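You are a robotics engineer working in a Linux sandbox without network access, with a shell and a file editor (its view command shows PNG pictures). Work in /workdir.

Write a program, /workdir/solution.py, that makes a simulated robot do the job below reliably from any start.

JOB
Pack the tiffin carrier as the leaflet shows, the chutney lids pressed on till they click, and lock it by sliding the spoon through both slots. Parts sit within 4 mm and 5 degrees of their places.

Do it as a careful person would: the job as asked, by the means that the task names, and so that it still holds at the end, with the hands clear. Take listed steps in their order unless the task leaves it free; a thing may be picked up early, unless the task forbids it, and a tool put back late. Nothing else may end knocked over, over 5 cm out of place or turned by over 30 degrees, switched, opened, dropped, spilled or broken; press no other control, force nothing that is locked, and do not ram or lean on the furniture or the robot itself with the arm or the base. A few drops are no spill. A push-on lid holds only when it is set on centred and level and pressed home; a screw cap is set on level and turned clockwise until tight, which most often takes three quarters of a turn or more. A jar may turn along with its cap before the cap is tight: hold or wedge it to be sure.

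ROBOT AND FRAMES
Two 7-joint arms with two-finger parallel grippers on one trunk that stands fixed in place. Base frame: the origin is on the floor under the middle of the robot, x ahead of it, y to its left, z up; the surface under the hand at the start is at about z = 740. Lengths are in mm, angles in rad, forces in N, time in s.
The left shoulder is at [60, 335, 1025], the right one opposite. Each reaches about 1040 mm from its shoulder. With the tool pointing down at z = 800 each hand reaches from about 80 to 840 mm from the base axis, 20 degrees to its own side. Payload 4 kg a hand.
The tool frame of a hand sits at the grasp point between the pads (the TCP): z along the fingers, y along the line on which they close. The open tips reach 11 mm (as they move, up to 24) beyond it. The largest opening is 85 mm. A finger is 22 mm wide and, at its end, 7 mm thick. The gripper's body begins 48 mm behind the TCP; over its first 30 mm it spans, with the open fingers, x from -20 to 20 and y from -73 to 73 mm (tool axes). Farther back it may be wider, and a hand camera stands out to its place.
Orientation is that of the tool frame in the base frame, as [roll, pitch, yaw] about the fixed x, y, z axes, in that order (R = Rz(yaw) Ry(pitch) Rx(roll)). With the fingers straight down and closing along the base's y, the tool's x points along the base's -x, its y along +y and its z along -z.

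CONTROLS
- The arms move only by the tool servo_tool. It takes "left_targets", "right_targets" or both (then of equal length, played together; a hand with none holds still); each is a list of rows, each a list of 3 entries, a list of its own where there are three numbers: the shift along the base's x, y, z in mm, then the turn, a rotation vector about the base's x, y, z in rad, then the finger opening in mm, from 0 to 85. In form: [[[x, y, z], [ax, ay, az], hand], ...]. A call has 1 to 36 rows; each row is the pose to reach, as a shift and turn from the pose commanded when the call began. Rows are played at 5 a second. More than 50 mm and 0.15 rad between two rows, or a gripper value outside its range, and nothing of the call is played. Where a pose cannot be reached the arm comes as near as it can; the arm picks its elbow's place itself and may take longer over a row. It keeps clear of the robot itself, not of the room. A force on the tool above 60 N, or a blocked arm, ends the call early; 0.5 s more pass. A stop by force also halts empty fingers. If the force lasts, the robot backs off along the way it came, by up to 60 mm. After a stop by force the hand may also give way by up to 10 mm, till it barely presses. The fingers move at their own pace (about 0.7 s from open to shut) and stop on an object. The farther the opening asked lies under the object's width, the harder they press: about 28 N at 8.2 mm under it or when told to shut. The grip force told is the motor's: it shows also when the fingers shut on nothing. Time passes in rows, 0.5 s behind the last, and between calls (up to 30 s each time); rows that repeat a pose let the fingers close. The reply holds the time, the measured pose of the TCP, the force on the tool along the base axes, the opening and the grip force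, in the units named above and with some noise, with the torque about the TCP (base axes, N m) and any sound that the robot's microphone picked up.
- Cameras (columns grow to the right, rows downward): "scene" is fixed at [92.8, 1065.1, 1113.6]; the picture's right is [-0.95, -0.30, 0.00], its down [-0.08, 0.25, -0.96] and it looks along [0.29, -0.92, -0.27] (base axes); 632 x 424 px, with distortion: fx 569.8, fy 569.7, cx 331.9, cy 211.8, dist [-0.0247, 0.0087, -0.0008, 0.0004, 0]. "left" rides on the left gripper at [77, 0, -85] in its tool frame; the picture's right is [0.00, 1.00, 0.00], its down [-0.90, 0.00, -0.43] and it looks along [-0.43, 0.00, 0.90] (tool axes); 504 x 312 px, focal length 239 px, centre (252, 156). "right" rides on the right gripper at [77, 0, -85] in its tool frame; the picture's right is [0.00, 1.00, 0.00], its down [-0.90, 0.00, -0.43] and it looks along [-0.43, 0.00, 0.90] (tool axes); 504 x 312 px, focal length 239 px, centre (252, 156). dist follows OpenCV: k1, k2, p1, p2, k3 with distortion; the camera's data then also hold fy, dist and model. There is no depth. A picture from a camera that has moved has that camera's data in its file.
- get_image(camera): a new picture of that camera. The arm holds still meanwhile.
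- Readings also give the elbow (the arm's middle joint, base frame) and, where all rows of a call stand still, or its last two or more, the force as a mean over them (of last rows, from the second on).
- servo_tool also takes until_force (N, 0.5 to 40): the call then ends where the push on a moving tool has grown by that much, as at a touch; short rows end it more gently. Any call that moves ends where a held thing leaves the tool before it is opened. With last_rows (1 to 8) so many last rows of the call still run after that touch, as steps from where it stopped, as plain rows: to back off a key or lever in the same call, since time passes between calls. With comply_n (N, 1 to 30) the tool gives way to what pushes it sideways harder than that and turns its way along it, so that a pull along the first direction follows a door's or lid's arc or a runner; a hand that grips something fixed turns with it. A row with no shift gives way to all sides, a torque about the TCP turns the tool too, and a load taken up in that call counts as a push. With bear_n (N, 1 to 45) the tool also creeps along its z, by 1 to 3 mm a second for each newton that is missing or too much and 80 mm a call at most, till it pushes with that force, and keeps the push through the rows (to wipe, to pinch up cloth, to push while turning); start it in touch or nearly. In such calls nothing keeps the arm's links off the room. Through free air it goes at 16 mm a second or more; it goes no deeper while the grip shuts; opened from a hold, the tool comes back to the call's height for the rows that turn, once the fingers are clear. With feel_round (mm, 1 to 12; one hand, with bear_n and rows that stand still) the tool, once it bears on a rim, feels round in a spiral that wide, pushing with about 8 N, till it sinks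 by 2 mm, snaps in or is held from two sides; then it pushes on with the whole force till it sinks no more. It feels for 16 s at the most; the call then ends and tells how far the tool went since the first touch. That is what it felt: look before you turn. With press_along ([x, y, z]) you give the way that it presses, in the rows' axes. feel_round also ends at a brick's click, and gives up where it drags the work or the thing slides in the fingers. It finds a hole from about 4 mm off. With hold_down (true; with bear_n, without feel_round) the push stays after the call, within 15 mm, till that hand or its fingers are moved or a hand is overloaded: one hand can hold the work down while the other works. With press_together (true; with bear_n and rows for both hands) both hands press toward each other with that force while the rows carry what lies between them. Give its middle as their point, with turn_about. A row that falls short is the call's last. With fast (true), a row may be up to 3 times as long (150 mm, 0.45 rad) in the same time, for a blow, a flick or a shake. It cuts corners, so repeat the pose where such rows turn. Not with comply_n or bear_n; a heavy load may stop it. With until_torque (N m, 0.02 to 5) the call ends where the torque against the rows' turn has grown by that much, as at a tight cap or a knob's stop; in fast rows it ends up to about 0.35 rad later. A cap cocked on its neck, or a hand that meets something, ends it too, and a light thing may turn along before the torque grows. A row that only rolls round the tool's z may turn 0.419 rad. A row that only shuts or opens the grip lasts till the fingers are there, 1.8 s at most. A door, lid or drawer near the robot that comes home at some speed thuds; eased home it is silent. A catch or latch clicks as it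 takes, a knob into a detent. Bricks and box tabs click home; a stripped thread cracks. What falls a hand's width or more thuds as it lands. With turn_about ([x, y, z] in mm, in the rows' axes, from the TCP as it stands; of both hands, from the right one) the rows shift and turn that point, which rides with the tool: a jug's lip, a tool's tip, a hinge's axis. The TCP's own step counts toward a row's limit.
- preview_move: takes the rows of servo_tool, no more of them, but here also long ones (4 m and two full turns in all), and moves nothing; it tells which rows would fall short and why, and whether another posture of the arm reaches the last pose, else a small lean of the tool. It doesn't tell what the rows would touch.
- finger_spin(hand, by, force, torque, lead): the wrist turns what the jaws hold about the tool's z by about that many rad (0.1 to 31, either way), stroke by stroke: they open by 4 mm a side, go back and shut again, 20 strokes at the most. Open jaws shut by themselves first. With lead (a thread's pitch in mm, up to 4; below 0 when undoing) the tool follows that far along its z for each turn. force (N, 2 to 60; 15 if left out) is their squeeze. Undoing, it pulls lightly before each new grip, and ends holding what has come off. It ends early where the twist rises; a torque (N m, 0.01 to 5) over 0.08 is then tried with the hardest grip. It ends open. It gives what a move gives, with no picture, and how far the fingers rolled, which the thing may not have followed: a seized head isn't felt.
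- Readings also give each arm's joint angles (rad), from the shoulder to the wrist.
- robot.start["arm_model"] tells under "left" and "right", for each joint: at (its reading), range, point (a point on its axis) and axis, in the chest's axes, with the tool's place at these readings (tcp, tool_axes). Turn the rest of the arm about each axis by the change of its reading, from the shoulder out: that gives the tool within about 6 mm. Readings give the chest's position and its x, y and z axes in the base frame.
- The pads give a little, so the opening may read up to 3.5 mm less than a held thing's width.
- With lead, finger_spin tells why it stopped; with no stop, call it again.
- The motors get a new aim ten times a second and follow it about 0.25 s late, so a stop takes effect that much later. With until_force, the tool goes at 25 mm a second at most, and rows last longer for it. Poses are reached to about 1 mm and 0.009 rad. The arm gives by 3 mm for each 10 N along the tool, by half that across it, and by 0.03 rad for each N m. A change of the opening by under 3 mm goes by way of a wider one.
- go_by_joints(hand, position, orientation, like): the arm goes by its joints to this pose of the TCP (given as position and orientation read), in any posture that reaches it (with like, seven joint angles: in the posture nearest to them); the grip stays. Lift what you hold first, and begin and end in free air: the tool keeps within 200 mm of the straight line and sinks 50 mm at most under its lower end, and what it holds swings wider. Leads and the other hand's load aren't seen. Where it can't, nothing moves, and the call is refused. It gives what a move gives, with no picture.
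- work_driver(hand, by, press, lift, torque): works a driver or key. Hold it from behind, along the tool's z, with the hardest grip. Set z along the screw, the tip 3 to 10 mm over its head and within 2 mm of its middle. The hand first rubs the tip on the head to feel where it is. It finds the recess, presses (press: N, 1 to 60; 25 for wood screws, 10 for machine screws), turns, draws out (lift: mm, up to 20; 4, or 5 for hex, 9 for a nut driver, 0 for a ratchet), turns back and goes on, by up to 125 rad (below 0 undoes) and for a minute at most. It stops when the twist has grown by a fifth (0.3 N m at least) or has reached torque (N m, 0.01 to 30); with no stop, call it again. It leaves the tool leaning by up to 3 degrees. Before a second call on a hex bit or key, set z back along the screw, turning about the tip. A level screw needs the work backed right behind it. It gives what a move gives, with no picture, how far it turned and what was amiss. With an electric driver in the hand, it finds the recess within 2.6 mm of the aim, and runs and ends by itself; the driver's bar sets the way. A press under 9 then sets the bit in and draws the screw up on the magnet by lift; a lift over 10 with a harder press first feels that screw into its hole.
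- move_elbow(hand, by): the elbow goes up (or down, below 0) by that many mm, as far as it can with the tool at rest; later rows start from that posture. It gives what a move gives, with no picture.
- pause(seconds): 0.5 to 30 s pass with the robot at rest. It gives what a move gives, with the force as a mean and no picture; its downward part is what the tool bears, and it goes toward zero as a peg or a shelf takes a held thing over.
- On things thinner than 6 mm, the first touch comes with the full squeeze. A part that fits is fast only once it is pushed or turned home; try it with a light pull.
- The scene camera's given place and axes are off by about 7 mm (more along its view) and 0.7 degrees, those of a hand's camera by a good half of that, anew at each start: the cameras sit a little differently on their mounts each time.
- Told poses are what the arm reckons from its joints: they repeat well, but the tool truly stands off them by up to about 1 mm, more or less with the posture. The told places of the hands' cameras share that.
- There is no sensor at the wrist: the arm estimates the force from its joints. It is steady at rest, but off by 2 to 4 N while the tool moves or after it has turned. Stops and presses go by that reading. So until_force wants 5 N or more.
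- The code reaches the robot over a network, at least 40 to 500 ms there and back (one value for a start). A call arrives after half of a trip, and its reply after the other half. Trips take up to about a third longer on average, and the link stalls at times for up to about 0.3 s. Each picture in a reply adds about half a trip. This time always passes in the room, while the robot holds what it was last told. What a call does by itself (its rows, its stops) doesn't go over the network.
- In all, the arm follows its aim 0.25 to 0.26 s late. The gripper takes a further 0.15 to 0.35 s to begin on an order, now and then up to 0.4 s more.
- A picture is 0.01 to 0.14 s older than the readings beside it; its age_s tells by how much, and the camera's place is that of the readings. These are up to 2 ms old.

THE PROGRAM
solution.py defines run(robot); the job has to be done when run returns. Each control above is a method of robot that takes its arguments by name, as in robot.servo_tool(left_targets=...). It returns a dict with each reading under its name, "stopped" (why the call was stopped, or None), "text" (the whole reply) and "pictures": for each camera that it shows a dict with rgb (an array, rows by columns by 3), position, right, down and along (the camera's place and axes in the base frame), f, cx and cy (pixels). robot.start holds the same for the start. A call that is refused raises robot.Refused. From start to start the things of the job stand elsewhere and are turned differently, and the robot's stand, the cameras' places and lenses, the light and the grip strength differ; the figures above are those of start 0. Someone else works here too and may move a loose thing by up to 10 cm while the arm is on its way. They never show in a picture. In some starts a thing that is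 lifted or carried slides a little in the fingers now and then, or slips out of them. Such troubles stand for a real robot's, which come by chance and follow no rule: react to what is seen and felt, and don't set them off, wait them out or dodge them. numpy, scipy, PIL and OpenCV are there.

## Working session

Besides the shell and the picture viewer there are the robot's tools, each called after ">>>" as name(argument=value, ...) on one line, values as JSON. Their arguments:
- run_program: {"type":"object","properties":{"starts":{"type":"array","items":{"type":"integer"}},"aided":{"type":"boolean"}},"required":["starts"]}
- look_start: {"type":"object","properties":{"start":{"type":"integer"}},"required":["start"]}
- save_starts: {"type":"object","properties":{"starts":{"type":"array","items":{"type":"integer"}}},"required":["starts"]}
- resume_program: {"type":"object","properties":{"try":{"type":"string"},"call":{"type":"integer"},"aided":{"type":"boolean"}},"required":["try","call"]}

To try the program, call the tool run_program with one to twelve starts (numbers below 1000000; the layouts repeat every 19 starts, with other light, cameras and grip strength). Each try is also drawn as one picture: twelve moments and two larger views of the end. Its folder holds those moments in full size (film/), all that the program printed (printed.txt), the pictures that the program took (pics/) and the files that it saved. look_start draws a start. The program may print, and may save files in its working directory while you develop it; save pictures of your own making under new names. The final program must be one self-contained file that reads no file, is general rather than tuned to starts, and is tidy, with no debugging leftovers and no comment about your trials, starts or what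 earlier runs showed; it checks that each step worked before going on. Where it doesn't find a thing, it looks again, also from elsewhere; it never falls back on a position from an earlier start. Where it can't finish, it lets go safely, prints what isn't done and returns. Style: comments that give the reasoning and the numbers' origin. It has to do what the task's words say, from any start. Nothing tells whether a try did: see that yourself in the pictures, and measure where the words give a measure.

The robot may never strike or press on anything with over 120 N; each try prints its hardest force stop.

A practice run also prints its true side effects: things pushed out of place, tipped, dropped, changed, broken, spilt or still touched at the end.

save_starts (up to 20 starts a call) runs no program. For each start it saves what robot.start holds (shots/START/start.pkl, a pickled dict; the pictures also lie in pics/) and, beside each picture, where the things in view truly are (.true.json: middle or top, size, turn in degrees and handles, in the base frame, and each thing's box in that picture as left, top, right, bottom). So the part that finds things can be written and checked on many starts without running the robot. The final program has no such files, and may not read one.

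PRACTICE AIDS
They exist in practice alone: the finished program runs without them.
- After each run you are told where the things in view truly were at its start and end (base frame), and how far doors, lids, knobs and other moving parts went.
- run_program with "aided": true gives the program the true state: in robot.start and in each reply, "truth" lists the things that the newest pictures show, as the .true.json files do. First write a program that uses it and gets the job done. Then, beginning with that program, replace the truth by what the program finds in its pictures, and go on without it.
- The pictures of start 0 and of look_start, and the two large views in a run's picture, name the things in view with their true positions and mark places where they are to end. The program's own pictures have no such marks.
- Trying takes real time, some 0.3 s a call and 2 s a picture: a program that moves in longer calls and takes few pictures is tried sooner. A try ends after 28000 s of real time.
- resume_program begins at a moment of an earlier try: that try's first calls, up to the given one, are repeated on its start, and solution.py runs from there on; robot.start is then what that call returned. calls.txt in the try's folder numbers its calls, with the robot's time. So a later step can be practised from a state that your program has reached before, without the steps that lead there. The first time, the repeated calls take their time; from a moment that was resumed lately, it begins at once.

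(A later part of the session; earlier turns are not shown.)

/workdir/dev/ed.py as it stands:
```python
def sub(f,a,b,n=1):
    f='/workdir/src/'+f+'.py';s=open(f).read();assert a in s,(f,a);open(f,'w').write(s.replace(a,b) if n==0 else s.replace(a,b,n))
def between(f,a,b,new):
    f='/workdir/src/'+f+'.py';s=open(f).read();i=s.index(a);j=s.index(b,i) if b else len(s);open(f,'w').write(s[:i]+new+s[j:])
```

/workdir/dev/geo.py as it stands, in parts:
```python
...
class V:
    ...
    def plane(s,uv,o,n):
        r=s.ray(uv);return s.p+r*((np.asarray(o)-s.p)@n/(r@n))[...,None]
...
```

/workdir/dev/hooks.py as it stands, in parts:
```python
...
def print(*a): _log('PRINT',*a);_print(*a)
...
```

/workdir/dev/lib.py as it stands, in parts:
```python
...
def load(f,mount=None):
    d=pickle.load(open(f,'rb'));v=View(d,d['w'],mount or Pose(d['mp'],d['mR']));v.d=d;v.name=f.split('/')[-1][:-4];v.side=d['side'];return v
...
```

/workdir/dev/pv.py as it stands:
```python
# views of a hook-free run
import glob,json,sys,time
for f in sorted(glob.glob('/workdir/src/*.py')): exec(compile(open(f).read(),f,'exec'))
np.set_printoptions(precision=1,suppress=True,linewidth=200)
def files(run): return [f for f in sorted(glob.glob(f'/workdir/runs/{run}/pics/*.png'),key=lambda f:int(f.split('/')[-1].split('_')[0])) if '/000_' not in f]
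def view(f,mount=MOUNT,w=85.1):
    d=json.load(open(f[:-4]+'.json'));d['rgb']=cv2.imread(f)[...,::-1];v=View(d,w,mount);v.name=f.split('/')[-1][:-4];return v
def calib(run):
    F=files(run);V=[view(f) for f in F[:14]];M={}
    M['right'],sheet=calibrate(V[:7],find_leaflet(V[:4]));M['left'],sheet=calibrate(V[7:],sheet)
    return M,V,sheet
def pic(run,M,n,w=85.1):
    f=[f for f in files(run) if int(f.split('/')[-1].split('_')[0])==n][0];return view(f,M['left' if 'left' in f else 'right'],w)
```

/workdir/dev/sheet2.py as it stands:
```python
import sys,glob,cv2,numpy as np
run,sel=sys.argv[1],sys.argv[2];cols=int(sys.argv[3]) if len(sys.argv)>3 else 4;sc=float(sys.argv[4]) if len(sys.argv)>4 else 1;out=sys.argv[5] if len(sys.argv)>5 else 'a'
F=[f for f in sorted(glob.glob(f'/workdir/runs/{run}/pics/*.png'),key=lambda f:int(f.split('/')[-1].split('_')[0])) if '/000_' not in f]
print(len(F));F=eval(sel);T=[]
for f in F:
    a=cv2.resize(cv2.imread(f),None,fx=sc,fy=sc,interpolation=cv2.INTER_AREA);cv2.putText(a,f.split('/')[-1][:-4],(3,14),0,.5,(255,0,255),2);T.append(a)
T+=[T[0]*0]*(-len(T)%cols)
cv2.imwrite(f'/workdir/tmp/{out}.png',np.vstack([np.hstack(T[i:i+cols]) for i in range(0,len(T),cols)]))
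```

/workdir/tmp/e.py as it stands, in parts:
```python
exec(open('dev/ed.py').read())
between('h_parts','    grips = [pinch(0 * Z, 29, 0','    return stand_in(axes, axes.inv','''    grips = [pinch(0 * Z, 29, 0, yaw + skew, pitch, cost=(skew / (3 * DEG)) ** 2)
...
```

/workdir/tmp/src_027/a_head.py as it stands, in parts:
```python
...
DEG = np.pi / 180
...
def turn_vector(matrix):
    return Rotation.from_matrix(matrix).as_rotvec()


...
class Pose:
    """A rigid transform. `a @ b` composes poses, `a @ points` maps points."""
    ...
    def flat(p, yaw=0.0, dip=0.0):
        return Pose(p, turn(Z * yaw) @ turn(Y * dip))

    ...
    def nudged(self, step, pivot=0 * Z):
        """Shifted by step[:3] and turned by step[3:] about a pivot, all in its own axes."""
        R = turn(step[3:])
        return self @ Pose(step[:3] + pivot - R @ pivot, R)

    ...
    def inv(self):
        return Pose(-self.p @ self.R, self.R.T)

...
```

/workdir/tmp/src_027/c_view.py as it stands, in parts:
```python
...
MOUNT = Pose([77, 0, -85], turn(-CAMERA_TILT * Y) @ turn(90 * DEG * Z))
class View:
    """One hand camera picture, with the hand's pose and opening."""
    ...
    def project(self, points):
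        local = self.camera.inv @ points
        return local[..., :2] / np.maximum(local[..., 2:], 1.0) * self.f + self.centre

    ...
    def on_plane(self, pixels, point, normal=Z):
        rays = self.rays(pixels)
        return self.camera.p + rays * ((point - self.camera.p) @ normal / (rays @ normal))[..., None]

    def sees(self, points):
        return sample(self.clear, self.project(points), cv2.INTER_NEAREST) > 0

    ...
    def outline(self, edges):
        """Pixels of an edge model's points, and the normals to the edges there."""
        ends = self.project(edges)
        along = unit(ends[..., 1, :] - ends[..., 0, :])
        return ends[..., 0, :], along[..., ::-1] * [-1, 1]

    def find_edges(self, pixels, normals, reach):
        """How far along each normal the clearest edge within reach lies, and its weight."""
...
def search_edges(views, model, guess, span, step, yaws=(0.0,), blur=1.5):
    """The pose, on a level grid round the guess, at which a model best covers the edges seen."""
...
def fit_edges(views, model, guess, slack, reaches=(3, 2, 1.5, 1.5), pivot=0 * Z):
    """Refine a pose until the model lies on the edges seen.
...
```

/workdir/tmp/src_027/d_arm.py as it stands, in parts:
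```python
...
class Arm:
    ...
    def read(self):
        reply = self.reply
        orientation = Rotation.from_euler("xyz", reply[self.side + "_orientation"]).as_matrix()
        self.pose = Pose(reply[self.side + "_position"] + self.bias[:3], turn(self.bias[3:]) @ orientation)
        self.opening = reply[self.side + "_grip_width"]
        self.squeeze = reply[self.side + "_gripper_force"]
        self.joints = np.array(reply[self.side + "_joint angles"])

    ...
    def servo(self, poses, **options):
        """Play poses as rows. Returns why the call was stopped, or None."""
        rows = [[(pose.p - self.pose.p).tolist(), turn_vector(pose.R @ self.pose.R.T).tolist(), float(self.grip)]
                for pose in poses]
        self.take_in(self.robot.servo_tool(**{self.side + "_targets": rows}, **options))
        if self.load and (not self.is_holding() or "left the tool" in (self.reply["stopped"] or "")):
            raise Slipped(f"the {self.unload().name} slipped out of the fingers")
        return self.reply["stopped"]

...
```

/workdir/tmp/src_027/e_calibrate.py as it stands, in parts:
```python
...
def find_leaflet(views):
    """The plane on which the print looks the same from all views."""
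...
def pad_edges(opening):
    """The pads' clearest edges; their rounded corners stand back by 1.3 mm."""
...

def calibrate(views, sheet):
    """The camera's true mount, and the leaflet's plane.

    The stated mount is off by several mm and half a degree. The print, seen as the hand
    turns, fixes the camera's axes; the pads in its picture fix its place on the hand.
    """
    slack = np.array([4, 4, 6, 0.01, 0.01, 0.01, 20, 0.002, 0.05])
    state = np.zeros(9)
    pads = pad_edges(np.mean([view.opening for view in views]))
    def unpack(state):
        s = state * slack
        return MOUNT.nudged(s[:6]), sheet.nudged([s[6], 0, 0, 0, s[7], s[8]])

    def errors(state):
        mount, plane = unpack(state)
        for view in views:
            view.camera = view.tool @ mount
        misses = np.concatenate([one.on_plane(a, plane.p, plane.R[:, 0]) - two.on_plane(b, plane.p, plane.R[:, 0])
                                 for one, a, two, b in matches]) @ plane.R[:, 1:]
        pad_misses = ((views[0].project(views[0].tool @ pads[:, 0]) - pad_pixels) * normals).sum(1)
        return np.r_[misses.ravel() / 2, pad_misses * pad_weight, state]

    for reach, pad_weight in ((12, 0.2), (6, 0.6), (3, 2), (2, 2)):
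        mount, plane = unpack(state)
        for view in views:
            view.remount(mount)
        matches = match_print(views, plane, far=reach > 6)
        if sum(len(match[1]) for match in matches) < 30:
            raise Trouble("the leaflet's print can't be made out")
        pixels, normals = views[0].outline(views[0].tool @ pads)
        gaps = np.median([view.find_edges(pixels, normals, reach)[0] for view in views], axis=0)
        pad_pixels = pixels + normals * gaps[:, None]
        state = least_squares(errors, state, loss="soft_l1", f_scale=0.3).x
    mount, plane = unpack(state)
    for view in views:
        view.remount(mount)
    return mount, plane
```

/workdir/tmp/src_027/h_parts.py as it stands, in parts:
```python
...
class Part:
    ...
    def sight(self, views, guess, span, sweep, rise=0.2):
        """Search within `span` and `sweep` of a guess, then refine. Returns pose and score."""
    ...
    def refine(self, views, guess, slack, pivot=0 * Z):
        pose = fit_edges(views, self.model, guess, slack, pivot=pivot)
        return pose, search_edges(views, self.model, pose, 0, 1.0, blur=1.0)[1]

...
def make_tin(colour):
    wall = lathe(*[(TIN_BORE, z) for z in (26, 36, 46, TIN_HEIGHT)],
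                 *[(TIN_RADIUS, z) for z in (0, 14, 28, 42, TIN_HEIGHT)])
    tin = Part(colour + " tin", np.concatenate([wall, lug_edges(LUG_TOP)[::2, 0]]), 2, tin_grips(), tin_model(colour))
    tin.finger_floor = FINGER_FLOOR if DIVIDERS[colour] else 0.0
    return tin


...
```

View /workdir/tmp/a.png

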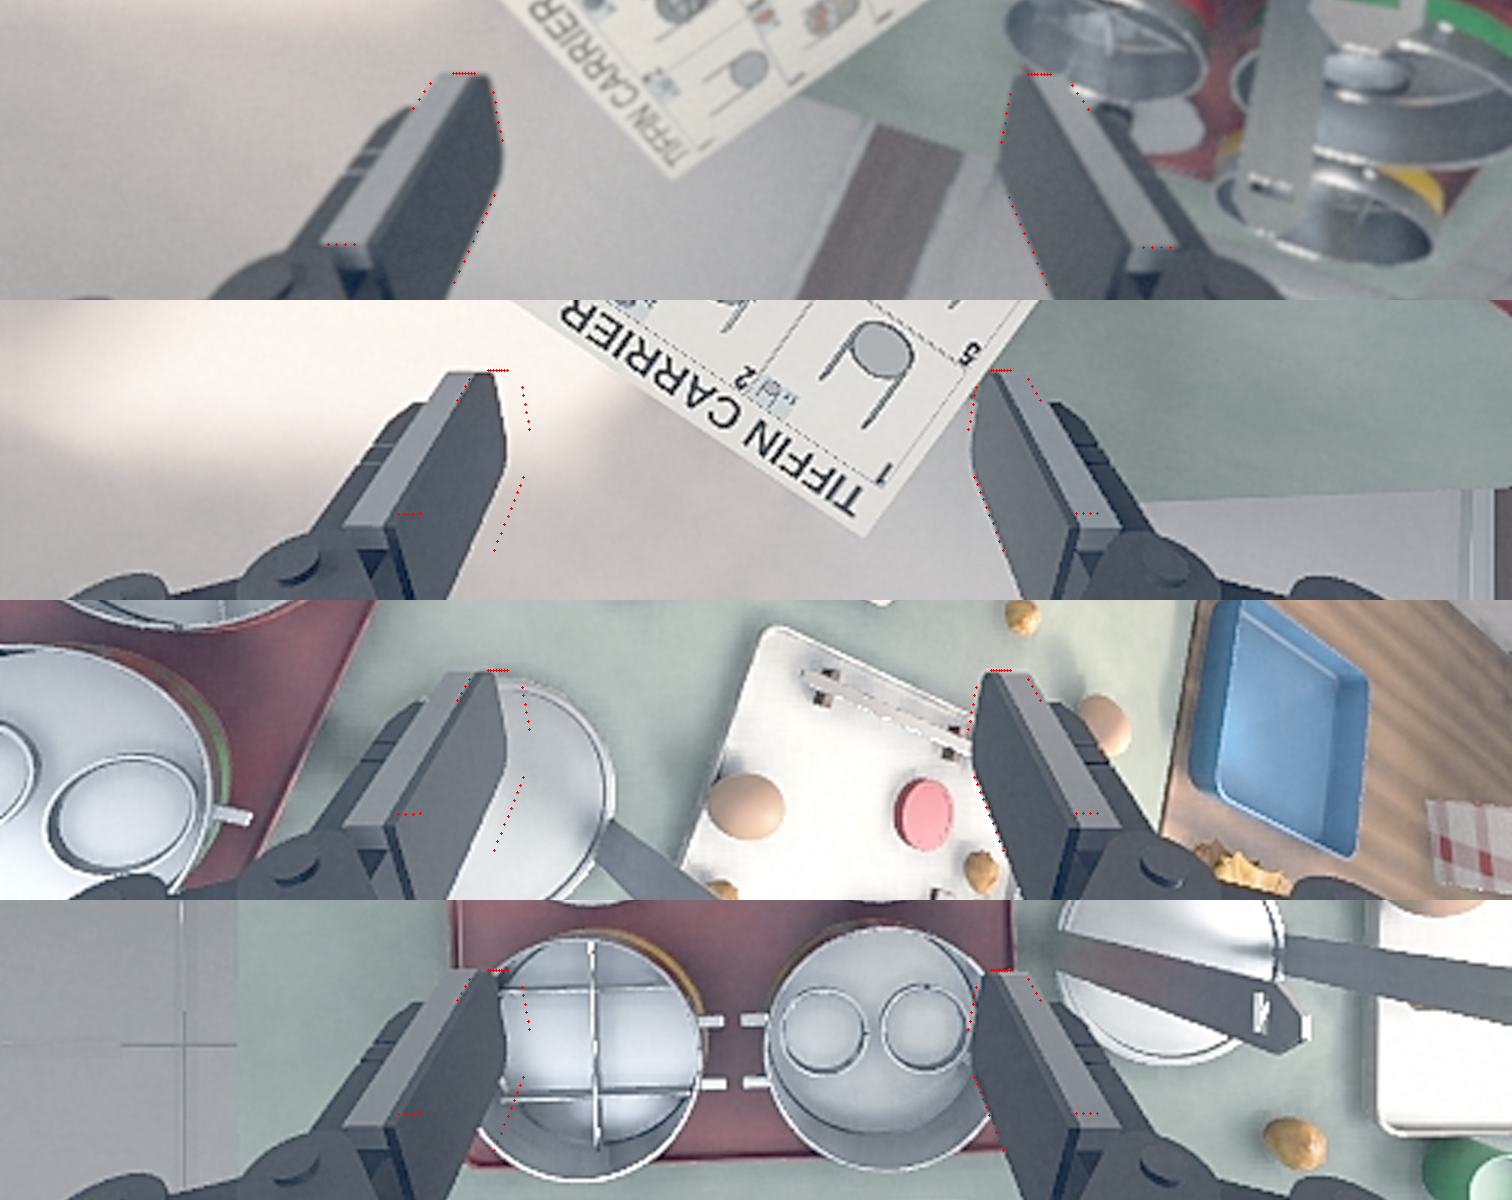

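View /workdir/tmp/b.png

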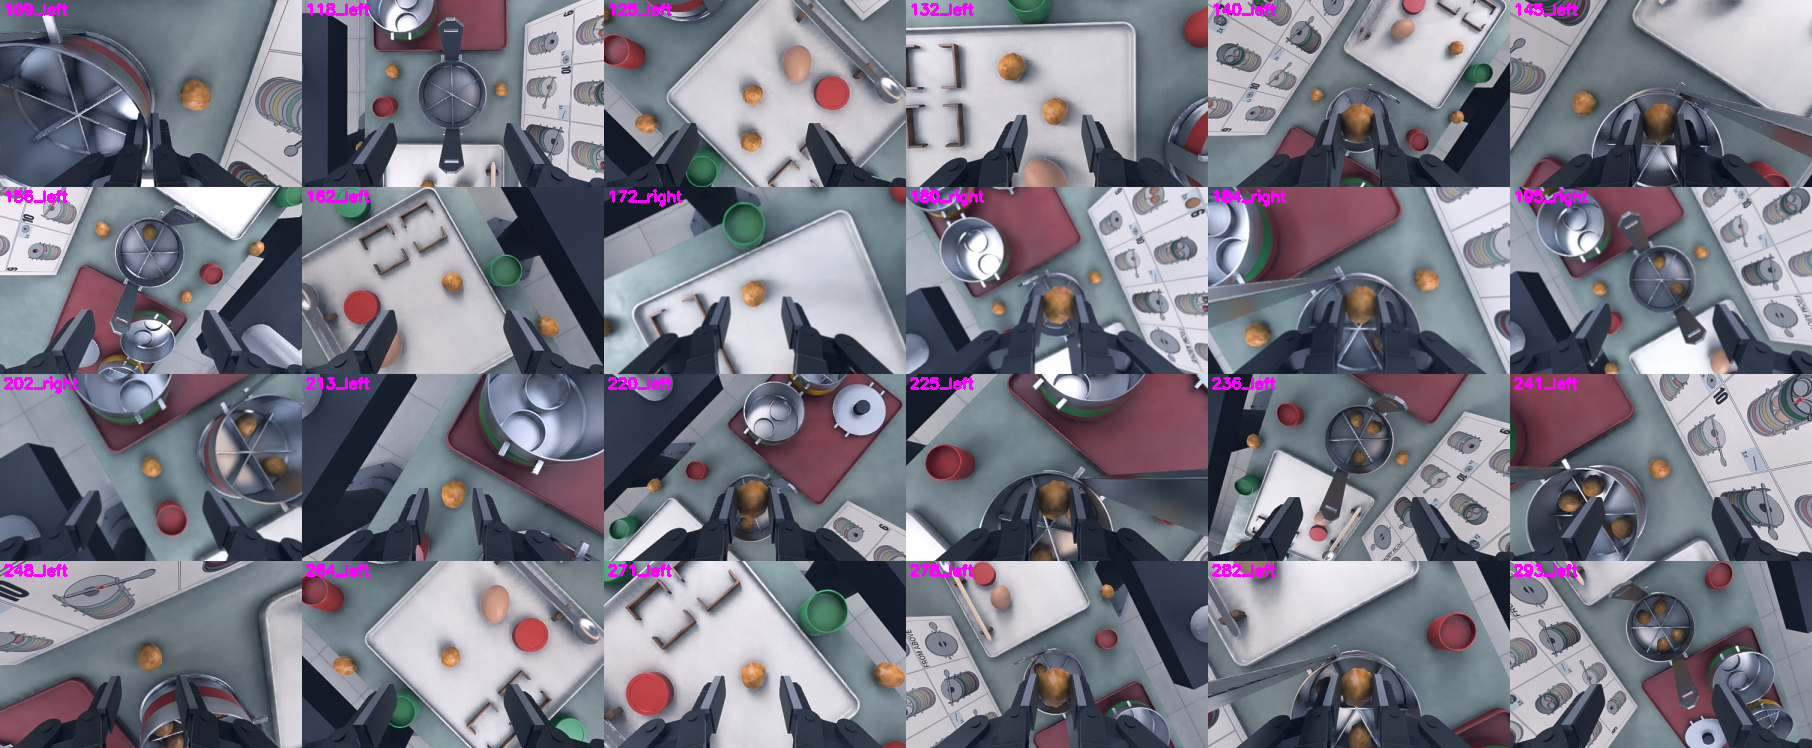

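```bash
cd /workdir && python dev/sheet2.py 027_start1009 'F[44:62]' 6 0.6 b; sed -n 272,335p runs/027_start1009/calls.txt | tr '\n' ';' | sed 's/ s / /g;s/servo_tool/sv/g'; python - <<'E'
exec(open('dev/ed.py').read())
sub('e_calibrate','def calibrate(views, sheet):','''def find_pads(views, pads):
    """Pixels and normals of the pads' edges, from the camera place at which they best cover
    the edges that all views share. Each pad has several like edges, so all places are tried."""
    view, edge_map = copy.copy(views[0]), np.mean([view.unmasked().edge_map(1.2) for view in views], axis=0)
    view.edge_maps, view.camera = {1.5: edge_map}, Pose()
    pose = max((search_edges([view], lambda eye: pads, MOUNT.inv + depth * Z, 14, 0.5) for depth in range(-20, 21)),
               key=score_of)[0]
    return view.outline(pose @ pads)


def calibrate(views, sheet):''')
sub('e_calibrate','''    for reach, pad_weight in ((12, 0.2), (6, 0.6), (3, 2), (2, 2)):
''','''    for far, reach, pad_weight in ((True, 3, 0.2), (False, 3, 0.6), (False, 3, 2), (False, 2, 2)):
''')
sub('e_calibrate','far=reach > 6)','far)')
sub('e_calibrate','        pixels, normals = views[0].outline(views[0].tool @ pads)','        pixels, normals = find_pads(views, pads) if far else views[0].outline(views[0].tool @ pads)')
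between('e_calibrate','    view, edge_map = copy.copy','    pose = max((search','''    twins = [copy.copy(view) for view in views]
    for view in twins:
        view.camera, view.clear, view.edge_maps = Pose(), np.ones_like(view.clear), {}
    view.edge_maps = {1.0: np.mean([twin.edge_map(1.0) for twin in twins], axis=0)}
''')
between('e_calibrate','    pose = max((search','    return view.outline(pose @ pads)','''    pose = max((search_edges([view], lambda eye: pads, MOUNT.inv + depth * Z, 14, 0.5, blur=1.0)
                for depth in range(-20, 21)), key=score_of)[0]
''')
E
cat > dev/t82.py <<'E'
exec(open('/workdir/dev/pv.py').read())
new=calibrate;g=dict(globals());exec(open('/workdir/tmp/src_027/e_calibrate.py').read(),g);old=g['calibrate']
for run in sys.argv[1:]:
    run=run.split('/')[-1];F=files(run);V=[view(f) for f in F[:14]];sheet=find_leaflet(V[:4]);o=[]
    for W in (V[:7],V[7:]):
        a=old(W,sheet)[0];b,sheet=new(W,sheet);pads=pad_edges(85.1);px,n=W[0].outline(W[0].tool@pads)
        gap=abs(np.median([v.find_edges(px,n,3)[0] for v in W],0)).mean()
        o+=[(MOUNT.inv@b).p,'d',round(np.linalg.norm(a.p-b.p),1),'gap',round(gap,2),'grid',round(abs(find_pads(W,pads)[0]-px).max(),1),'|']
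    print(run,*o,flush=True)
E
export OMP_NUM_THREADS=1; time (ls -d runs/027_start100[0-5] | xargs -P2 -n3 python dev/t82.py)
```

```text
93
272 590.0 sv;273 592.4 sv;274 593.6 pause;275 593.9 get_image;276 596.8 sv;277 598.1 pause;278 598.4 get_image;279 600.6 sv;280 601.8 pause;281 602.1 get_image;282 604.6 sv;283 607.4 sv;284 608.8 sv;285 609.7 sv;286 612.2 sv;287 613.4 pause;288 613.6 get_image;289 616.3 sv;290 617.5 pause;291 617.8 get_image;292 619.8 sv;293 621.1 pause;294 621.4 get_image;295 654.8 sv;296 656.3 sv;297 657.3 sv;298 658.5 pause;299 658.8 get_image;300 663.6 sv;301 667.8 sv;302 670.9 move_elbow;303 672.4 sv;304 673.3 sv;305 674.6 pause;306 674.8 get_image;307 676.7 sv;308 682.5 sv;309 687.4 sv;310 688.9 sv;311 690.3 sv;312 691.5 pause;313 691.8 get_image;314 695.3 sv;315 696.9 sv;316 699.0 sv;317 700.5 sv;318 704.9 sv;319 706.2 pause;320 706.4 get_image;321 708.2 sv;322 711.7 sv;323 713.0 pause;324 713.2 get_image;325 715.0 sv;326 718.1 sv;327 719.3 sv;328 721.7 sv;329 724.6 sv;330 726.2 sv;331 727.8 sv;332 728.7 sv;333 730.0 pause;334 730.2 get_image;335 731.9 pause;027_start1003 [4.4 1.3 4.5] d 0.0 gap 0.13 grid 2.5 | [ 3.3 -0.1 -1. ] d 0.0 gap 0.13 grid 0.9 |
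027_start1000 [ 1.3 -0.5 -0.2] d 0.0 gap 0.06 grid 1.0 | [-2.8  0.2 11.5] d 0.0 gap 0.17 grid 2.4 |
027_start1004 [-2.2 -1.3  1.6] d 0.0 gap 0.13 grid 1.0 | [-2.9 -5.  -0.7] d 0.0 gap 0.17 grid 1.3 |
027_start1001 [ 1.1  1.4 -0.4] d 0.0 gap 0.22 grid 1.4 | [  0.2  -1.4 -16.8] d 0.2 gap 0.79 grid 15.5 |
027_start1005 [-1.1  1.3 -7. ] d 0.0 gap 0.17 grid 1.3 | [-1.3  0.6  1.4] d 0.0 gap 0.2 grid 1.5 |
027_start1002 [ 4.6 -3.5 11. ] d 3.2 gap 0.16 grid 1.0 | [-2.5  0.7  4.9] d 0.0 gap 0.19 grid 1.3 |
real	0m46.190s
user	1m24.500s
sys	0m3.443s
```

View /workdir/tmp/b.png

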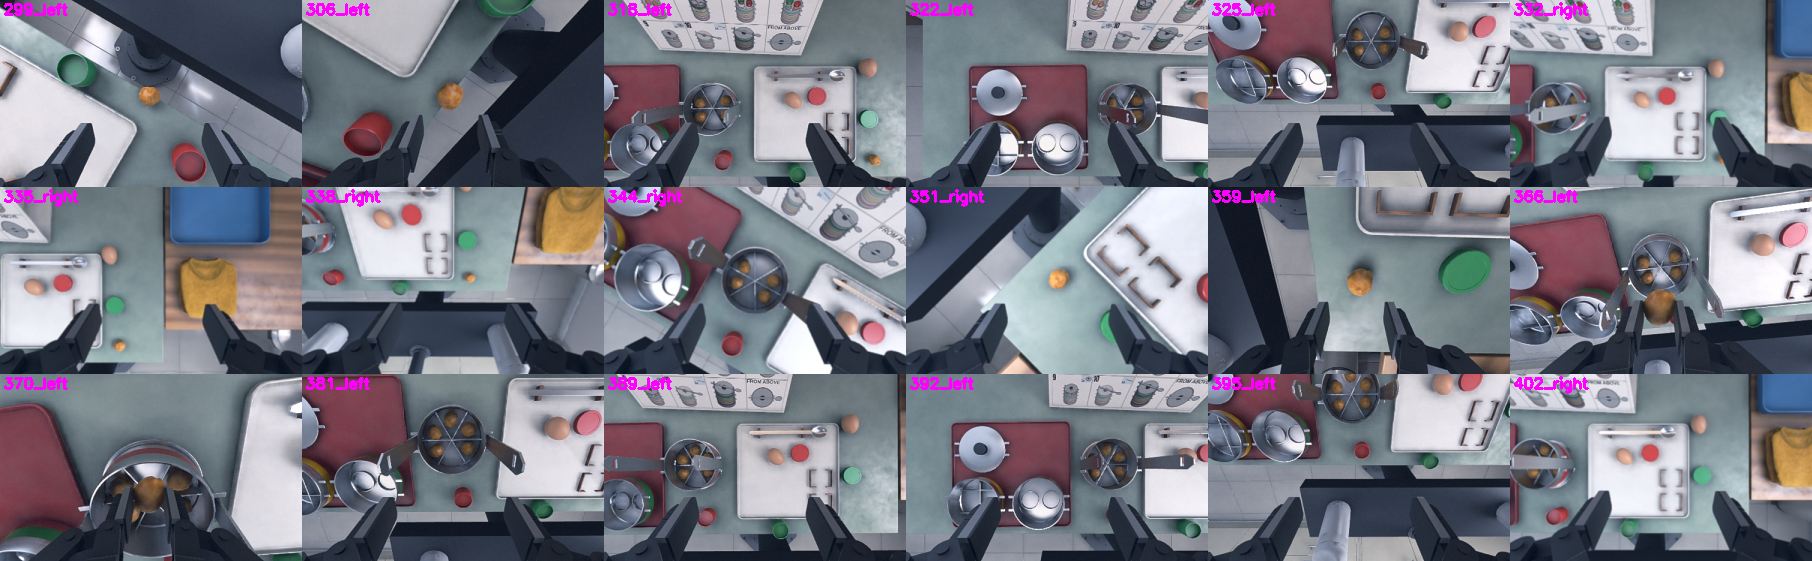

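```bash
cd /workdir && sed -n 255,273p runs/027_start1009/calls.txt | tr '\n' ';' | sed 's/ s / /g;s/servo_tool/sv/g'; echo; python - <<'E'
exec(open('dev/ed.py').read())
between('e_calibrate','    for far, reach, pad_weight in','        mount, plane = unpack(state)\n        for view in views:\n            view.remount','''    pad_pixels, normals = find_pads(views, pads)
    for far, pad_weight in ((True, 0.2), (False, 0.6), (False, 2), (False, 2)):
''')
between('e_calibrate','        pixels, normals = find_pads(views, pads) if','        state = least_squares','')
sub('e_calibrate','    return view.outline(pose @ pads)\n','''    pixels, normals = view.outline(fit_edges(twins, lambda eye: pads, pose, [3, 3, 3, 0.01, 0.01, 0.01]) @ pads)
    gaps = np.median([twin.find_edges(pixels, normals, 2)[0] for twin in twins], axis=0)
    return pixels + normals * gaps[:, None], normals
''')
E
cat > dev/t83.py <<'E'
exec(open('/workdir/dev/pv.py').read())
s=open('/workdir/src/e_calibrate.py').read().replace("f_scale=0.3).x\n","f_scale=0.3).x;errors(state);mount,plane=unpack(state);print(state*slack*[1,1,1,57,57,57,1,57,57],*[f'{one.name[:3]}-{two.name[:3]}:{len(a)}/{np.median(np.linalg.norm(one.on_plane(a, plane.p, plane.R[:, 0]) - two.on_plane(b, plane.p, plane.R[:, 0]),axis=1)):.1f}' for one,a,two,b in matches])\n");exec(s)
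for r in sys.argv[1:]: M,V,sh=calib(r);print(sh.p,sh.yaw/DEG,sh.dip/DEG)
E
export OMP_NUM_THREADS=1; python dev/t83.py 027_start1001 > tmp/o1 & python dev/t83.py 027_start1002; wait; cat tmp/o1
```

```text
255 558.1 sv;256 559.4 pause;257 559.6 get_image;258 561.9 sv;259 566.0 sv;260 567.5 sv;261 568.9 sv;262 570.3 pause;263 570.5 get_image;264 574.1 sv;265 575.4 sv;266 577.6 sv;267 579.8 sv;268 581.0 pause;269 583.4 sv;270 584.7 sv;271 588.2 sv;272 590.0 sv;273 592.4 sv;
[ 4.7 -3.6 11.  -0.3  0.1 -0.2 -5.7 -0.  -0. ] 017-021:58/0.7 017-025:37/0.3 017-029:56/0.6 017-033:21/0.5 021-025:36/0.4 021-029:55/0.5 021-033:26/0.6 025-029:43/0.4 025-033:23/0.3 029-033:19/0.4
[ 4.6 -3.6 11.  -0.3  0.1 -0.2 -4.7 -0.  -0.2] 017-021:57/0.6 017-025:36/0.4 017-029:55/0.6 017-033:24/0.4 021-025:34/0.4 021-029:56/0.4 021-033:20/0.5 025-029:41/0.4 025-033:20/0.2 029-033:18/0.4
[ 4.5 -3.5 11.  -0.2  0.1 -0.2 -4.  -0.  -0.3] 017-021:57/0.7 017-025:38/0.4 017-029:55/0.7 017-033:23/0.5 021-025:34/0.4 021-029:56/0.4 021-033:21/0.5 025-029:40/0.4 025-033:18/0.2 029-033:16/0.3
[ 4.6 -3.5 11.  -0.2  0.1 -0.2 -4.  -0.1 -0.2] 017-021:56/0.7 017-025:37/0.4 017-029:55/0.7 017-033:24/0.5 021-025:34/0.4 021-029:55/0.4 021-033:28/0.6 025-029:38/0.4 025-033:21/0.2 029-033:21/0.4
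[-2.4  0.4  4.8 -0.1 -0.  -0.2 -0.4 -0.  -0.2] 045-049:59/0.5 045-052:43/0.4 045-056:54/0.4 045-060:28/0.2 045-064:27/0.3 049-052:49/0.4 049-056:55/0.4 049-060:37/0.4 049-064:35/0.4 052-056:33/0.1 052-060:34/0.3 052-064:30/0.2 056-060:14/0.3 056-064:10/0.2 060-064:39/0.2
[-2.5  0.6  4.9 -0.   0.  -0.2 -0.5 -0.  -0.2] 045-049:59/0.6 045-052:50/0.4 045-056:56/0.4 045-060:34/0.3 045-064:33/0.3 049-052:40/0.4 049-056:51/0.5 049-060:39/0.4 049-064:37/0.4 052-056:34/0.1 052-060:28/0.2 052-064:26/0.2 056-060:15/0.3 056-064:14/0.2 060-064:37/0.2
[-2.5  0.7  4.9 -0.   0.  -0.2 -0.5 -0.  -0.2] 045-049:59/0.6 045-052:50/0.4 045-056:56/0.4 045-060:34/0.3 045-064:33/0.4 049-052:42/0.4 049-056:51/0.5 049-060:39/0.4 049-064:37/0.4 052-056:34/0.1 052-060:27/0.3 052-064:25/0.2 056-060:16/0.2 056-064:15/0.3 060-064:37/0.2
[-2.5  0.7  4.9 -0.   0.  -0.2 -0.5 -0.  -0.2] 045-049:59/0.6 045-052:50/0.4 045-056:56/0.4 045-060:34/0.3 045-064:33/0.4 049-052:42/0.4 049-056:51/0.5 049-060:39/0.4 049-064:37/0.4 052-056:34/0.1 052-060:28/0.3 052-064:26/0.2 056-060:15/0.2 056-064:14/0.3 060-064:37/0.2
[608.1 150.4 742.2] -6.530632857184938 29.917812787622037
[ 1.3  1.2 -0.9 -0.  -0.2 -0.1 -6.2 -0.   0.2] 017-021:53/0.3 017-025:46/0.2 017-029:57/0.3 017-033:25/0.4 021-025:50/0.2 021-029:51/0.3 021-033:31/0.3 021-036:7/0.7 025-029:53/0.2 025-033:31/0.4 025-036:7/0.8 029-033:24/0.3 029-036:7/0.8 033-036:7/0.9
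[ 1.1  1.3 -0.6  0.  -0.2 -0.1 -5.3 -0.1  0.1] 017-021:56/0.2 017-025:46/0.2 017-029:59/0.3 017-033:25/0.4 021-025:49/0.2 021-029:51/0.3 021-033:37/0.4 021-036:8/0.8 025-029:52/0.2 025-033:31/0.3 025-036:8/0.8 029-033:25/0.3 029-036:7/0.9 033-036:7/1.0
[ 1.1  1.4 -0.4  0.  -0.2 -0.1 -5.  -0.1  0. ] 017-021:54/0.3 017-025:49/0.2 017-029:57/0.3 017-033:28/0.4 021-025:49/0.2 021-029:51/0.3 021-033:33/0.4 021-036:6/0.9 025-029:53/0.2 025-033:26/0.3 025-036:8/0.9 029-033:26/0.3 029-036:7/0.9 033-036:6/1.2
[ 1.1  1.4 -0.4  0.  -0.2 -0.1 -5.  -0.1  0. ] 017-021:55/0.2 017-025:49/0.2 017-029:57/0.3 017-033:28/0.4 021-025:50/0.2 021-029:52/0.3 021-033:34/0.4 021-036:6/0.9 025-029:55/0.2 025-033:26/0.3 025-036:8/0.9 029-033:27/0.3 029-036:7/0.9 033-036:6/1.2
[  1.7  -0.8 -17.7  -0.4   0.2  -0.1   2.2  -0.    0.1] 045-049:57/0.2 045-052:56/0.4 045-056:56/0.4 045-060:29/0.3 045-063:27/0.2 049-052:52/0.3 049-056:51/0.3 049-060:34/0.4 049-063:26/0.3 052-056:50/0.4 052-060:38/0.4 052-063:30/0.4 056-060:24/0.6 056-063:14/0.5 060-063:30/0.3
[  1.2  -1.5 -16.9  -0.4   0.3  -0.1   2.9   0.1  -0. ] 045-049:57/0.3 045-052:54/0.6 045-056:57/0.4 045-060:33/0.4 045-063:31/0.3 049-052:54/0.4 049-056:56/0.3 049-060:42/0.5 049-063:37/0.3 052-056:51/0.5 052-060:38/0.6 052-063:33/0.7 056-060:28/0.6 056-063:22/0.6 060-063:32/0.3
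[  1.5  -0.2 -12.9  -0.    0.3  -0.2   6.3   0.    0.1] 045-049:58/0.4 045-052:55/0.7 045-056:57/0.6 045-060:31/1.1 045-063:30/0.9 049-052:55/0.6 049-056:54/0.6 049-060:38/1.8 049-063:35/1.5 052-056:53/0.4 052-060:36/1.9 052-063:31/1.7 056-060:28/1.4 056-063:23/1.3 060-063:36/0.5
[  1.6  -0.  -12.4   0.    0.3  -0.2   6.7   0.    0.2] 045-049:56/0.5 045-052:54/0.7 045-056:56/0.6 045-060:30/1.2 045-063:29/0.9 049-052:55/0.7 049-056:55/0.6 049-060:39/1.9 049-063:34/1.6 052-056:51/0.5 052-060:34/2.0 052-063:30/1.8 056-060:27/1.5 056-063:22/1.3 060-063:32/0.6
[631.5 150.  739.2] 0.23132410288273847 29.9001697351514
```

```bash
cd /workdir && cat > dev/t84.py <<'E'
exec(open('/workdir/dev/pv.py').read())
run='027_start1001';F=files(run);V=[view(f) for f in F[7:14]];print('f',V[0].f,view(F[0]).f,[f[-13:] for f in F[14:22]])
pads=pad_edges(85.1);px,n=find_pads(V,pads);v=V[0]
def err(s):
    v.camera=v.tool@MOUNT.nudged(np.r_[s,np.array([-.4,.2,-.1])*DEG]);return ((v.project(v.tool@pads[:,0])-px)*n).sum(1)
r=least_squares(err,np.zeros(3),loss='soft_l1',f_scale=.3);print('pads only',r.x,abs(r.fun).mean())
m=MOUNT.nudged(np.r_[r.x,np.array([-.4,.2,-.1])*DEG])
T={'red':(514,372),'yellow':(358,537),'green':(364,367)}
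for f in F[11:17]:
    v=view(f,m)
    for c in T:
        p=make_tin(c);g=Pose.flat((*T[c],744),-88*DEG)
        if v.sees(g@p.surface).mean()>.6:
            q,s=p.sight([v],g,8,0.0,rise=8);q,s=p.refine([v],q,[4,4,8,.001,.001,.1]);print(v.name,c,round(v.camera.p[2]-799),q.p-g.p,round(s,2))
E
export OMP_NUM_THREADS=1; python dev/t84.py & python - <<'E'
import json,glob
print([ (json.load(open(d+'/pics/000_left.json'))['f'],json.load(open(d+'/pics/000_right.json'))['f']) for d in sorted(glob.glob('/workdir/runs/027*'))])
E
wait
```

```text
[(239.3, 239.3), (239.3, 239.3), (239.3, 239.3), (239.3, 239.3), (239.3, 239.3), (239.3, 239.3), (239.3, 239.3), (239.3, 239.3), (239.3, 239.3), (239.3, 239.3), (239.3, 239.3), (239.3, 239.3)]
f 239.3 239.3 ['/075_left.png', '/081_left.png', '/088_left.png', '/093_left.png', '/096_left.png', '/100_left.png', '/107_left.png', '/116_left.png']
pads only [ 2.5 -0.4 -9. ] 0.12642499664343476
060_left red 386 [ 1.1 -2.3 -6.9] 0.5
063_left red 386 [ 0.9  0.3 -4.8] 0.52
063_left yellow 386 [  1.1  -1.4 -11.7] 0.49
063_left green 386 [  1.6  -0.8 -11.2] 0.48
067_left yellow 388 [ -3.3  -1.  -10.2] 0.54
067_left green 388 [-2.1 -1.9 -7.6] 0.6
075_left red 290 [ 2.  -0.3 -9.4] 0.57
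075_left yellow 290 [  0.9  -0.1 -11.5] 0.61
075_left green 290 [  1.6  -0.7 -10.5] 0.51
081_left red 139 [ 1.3 -4.9 -8.5] 0.6
088_left red 139 [-2.2 -7.2  1.7] 0.11
```

>>> save_starts(starts=[1000,1001,1002])

```text
shots/1000: start.pkl, pics/000_scene.true.json, pics/000_right.true.json, pics/000_left.true.json
shots/1001: start.pkl, pics/000_scene.true.json, pics/000_right.true.json, pics/000_left.true.json
shots/1002: start.pkl, pics/000_scene.true.json, pics/000_right.true.json, pics/000_left.true.json
```

```bash
cd /workdir && cat > dev/t85.py <<'E'
exec(open('/workdir/dev/pv.py').read());import pickle
for d in sorted(glob.glob('/workdir/shots/*/start.pkl'),key=lambda d:-int(d.split('/')[-2]))[:9]:
    s=pickle.load(open(d,'rb'));o=[]
    for k in ('left','right'):
        v=View(s['pictures'][k],85,MOUNT);T=Pose(s[k+'_position'],Rotation.from_euler('xyz',s[k+'_orientation']).as_matrix());e=(T@MOUNT).inv@v.camera;o+=[e.p,turn_vector(e.R)/DEG,s[k+'_grip_width'],T.p]
    print(d.split('/')[-2],*o)
E
python dev/t85.py
```

```text
1002 [ 0.8 -1.1 -0.3] [ 0. -0.  0.] 85.2 [ 455.7  379.1 1108.9] [-0.   1.2  0.1] [ 0. -0. -0.] 85.2 [ 375.9  -19.5 1082.7]
1001 [-1.   1.   9.4] [-0.  0. -0.] 85.2 [ 460.7  288.9 1023.2] [ 0.5  0.1 -0.4] [-0.1  0.1  0. ] 85.2 [ 428.4 -166.3 1063.8]
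1000 [0.9 1.  0.9] [ 0.1 -0.   0. ] 85.2 [ 423.4  341.3 1071.7] [-0.4 -0.2 -0.3] [0.1 0.  0. ] 85.2 [ 373.5  -46.1 1035.1]
18 [ 1.3 -0.5 -0.3] [ 0.  -0.1 -0. ] 85.1 [ 451.    88.2 1043.7] [-0.6  1.1  0.3] [-0.  -0.  -0.1] 85.1 [ 486.7 -239.4 1007.4]
17 [-1.  -0.9 -0.1] [ 0.  0. -0.] 85.3 [ 439.5  134.8 1079.6] [ 0.7  0.6 -0.3] [ 0.   0.1 -0. ] 85.3 [ 512.6 -181.  1045. ]
16 [-1.6  0.   0.4] [-0.   0.   0.1] 85.3 [ 452.    85.9 1033. ] [ 0.6  0.3 -0.4] [ 0. -0. -0.] 85.3 [ 427.1 -336.6 1076.3]
15 [-0.1 -1.3 -0.3] [ 0.   0.1 -0.1] 85.2 [ 483.8  247.6 1081. ] [0.3 0.8 0. ] [ 0.1  0.1 -0. ] 85.2 [ 443.4 -123.2 1095. ]
14 [1.7 0.4 0.9] [0.  0.1 0. ] 85.2 [ 418.7  346.3 1115.9] [-0.7  0.1 -0.2] [-0.1  0.   0. ] 85.2 [ 373.5  -42.2 1033.3]
13 [-0.5 -1.1 -0.4] [ 0.   0.  -0.1] 85.2 [ 508.3  355.8 1010.7] [0.4 0.8 0.2] [ 0. -0. -0.] 85.2 [ 452.2  -81.5 1025. ]
```

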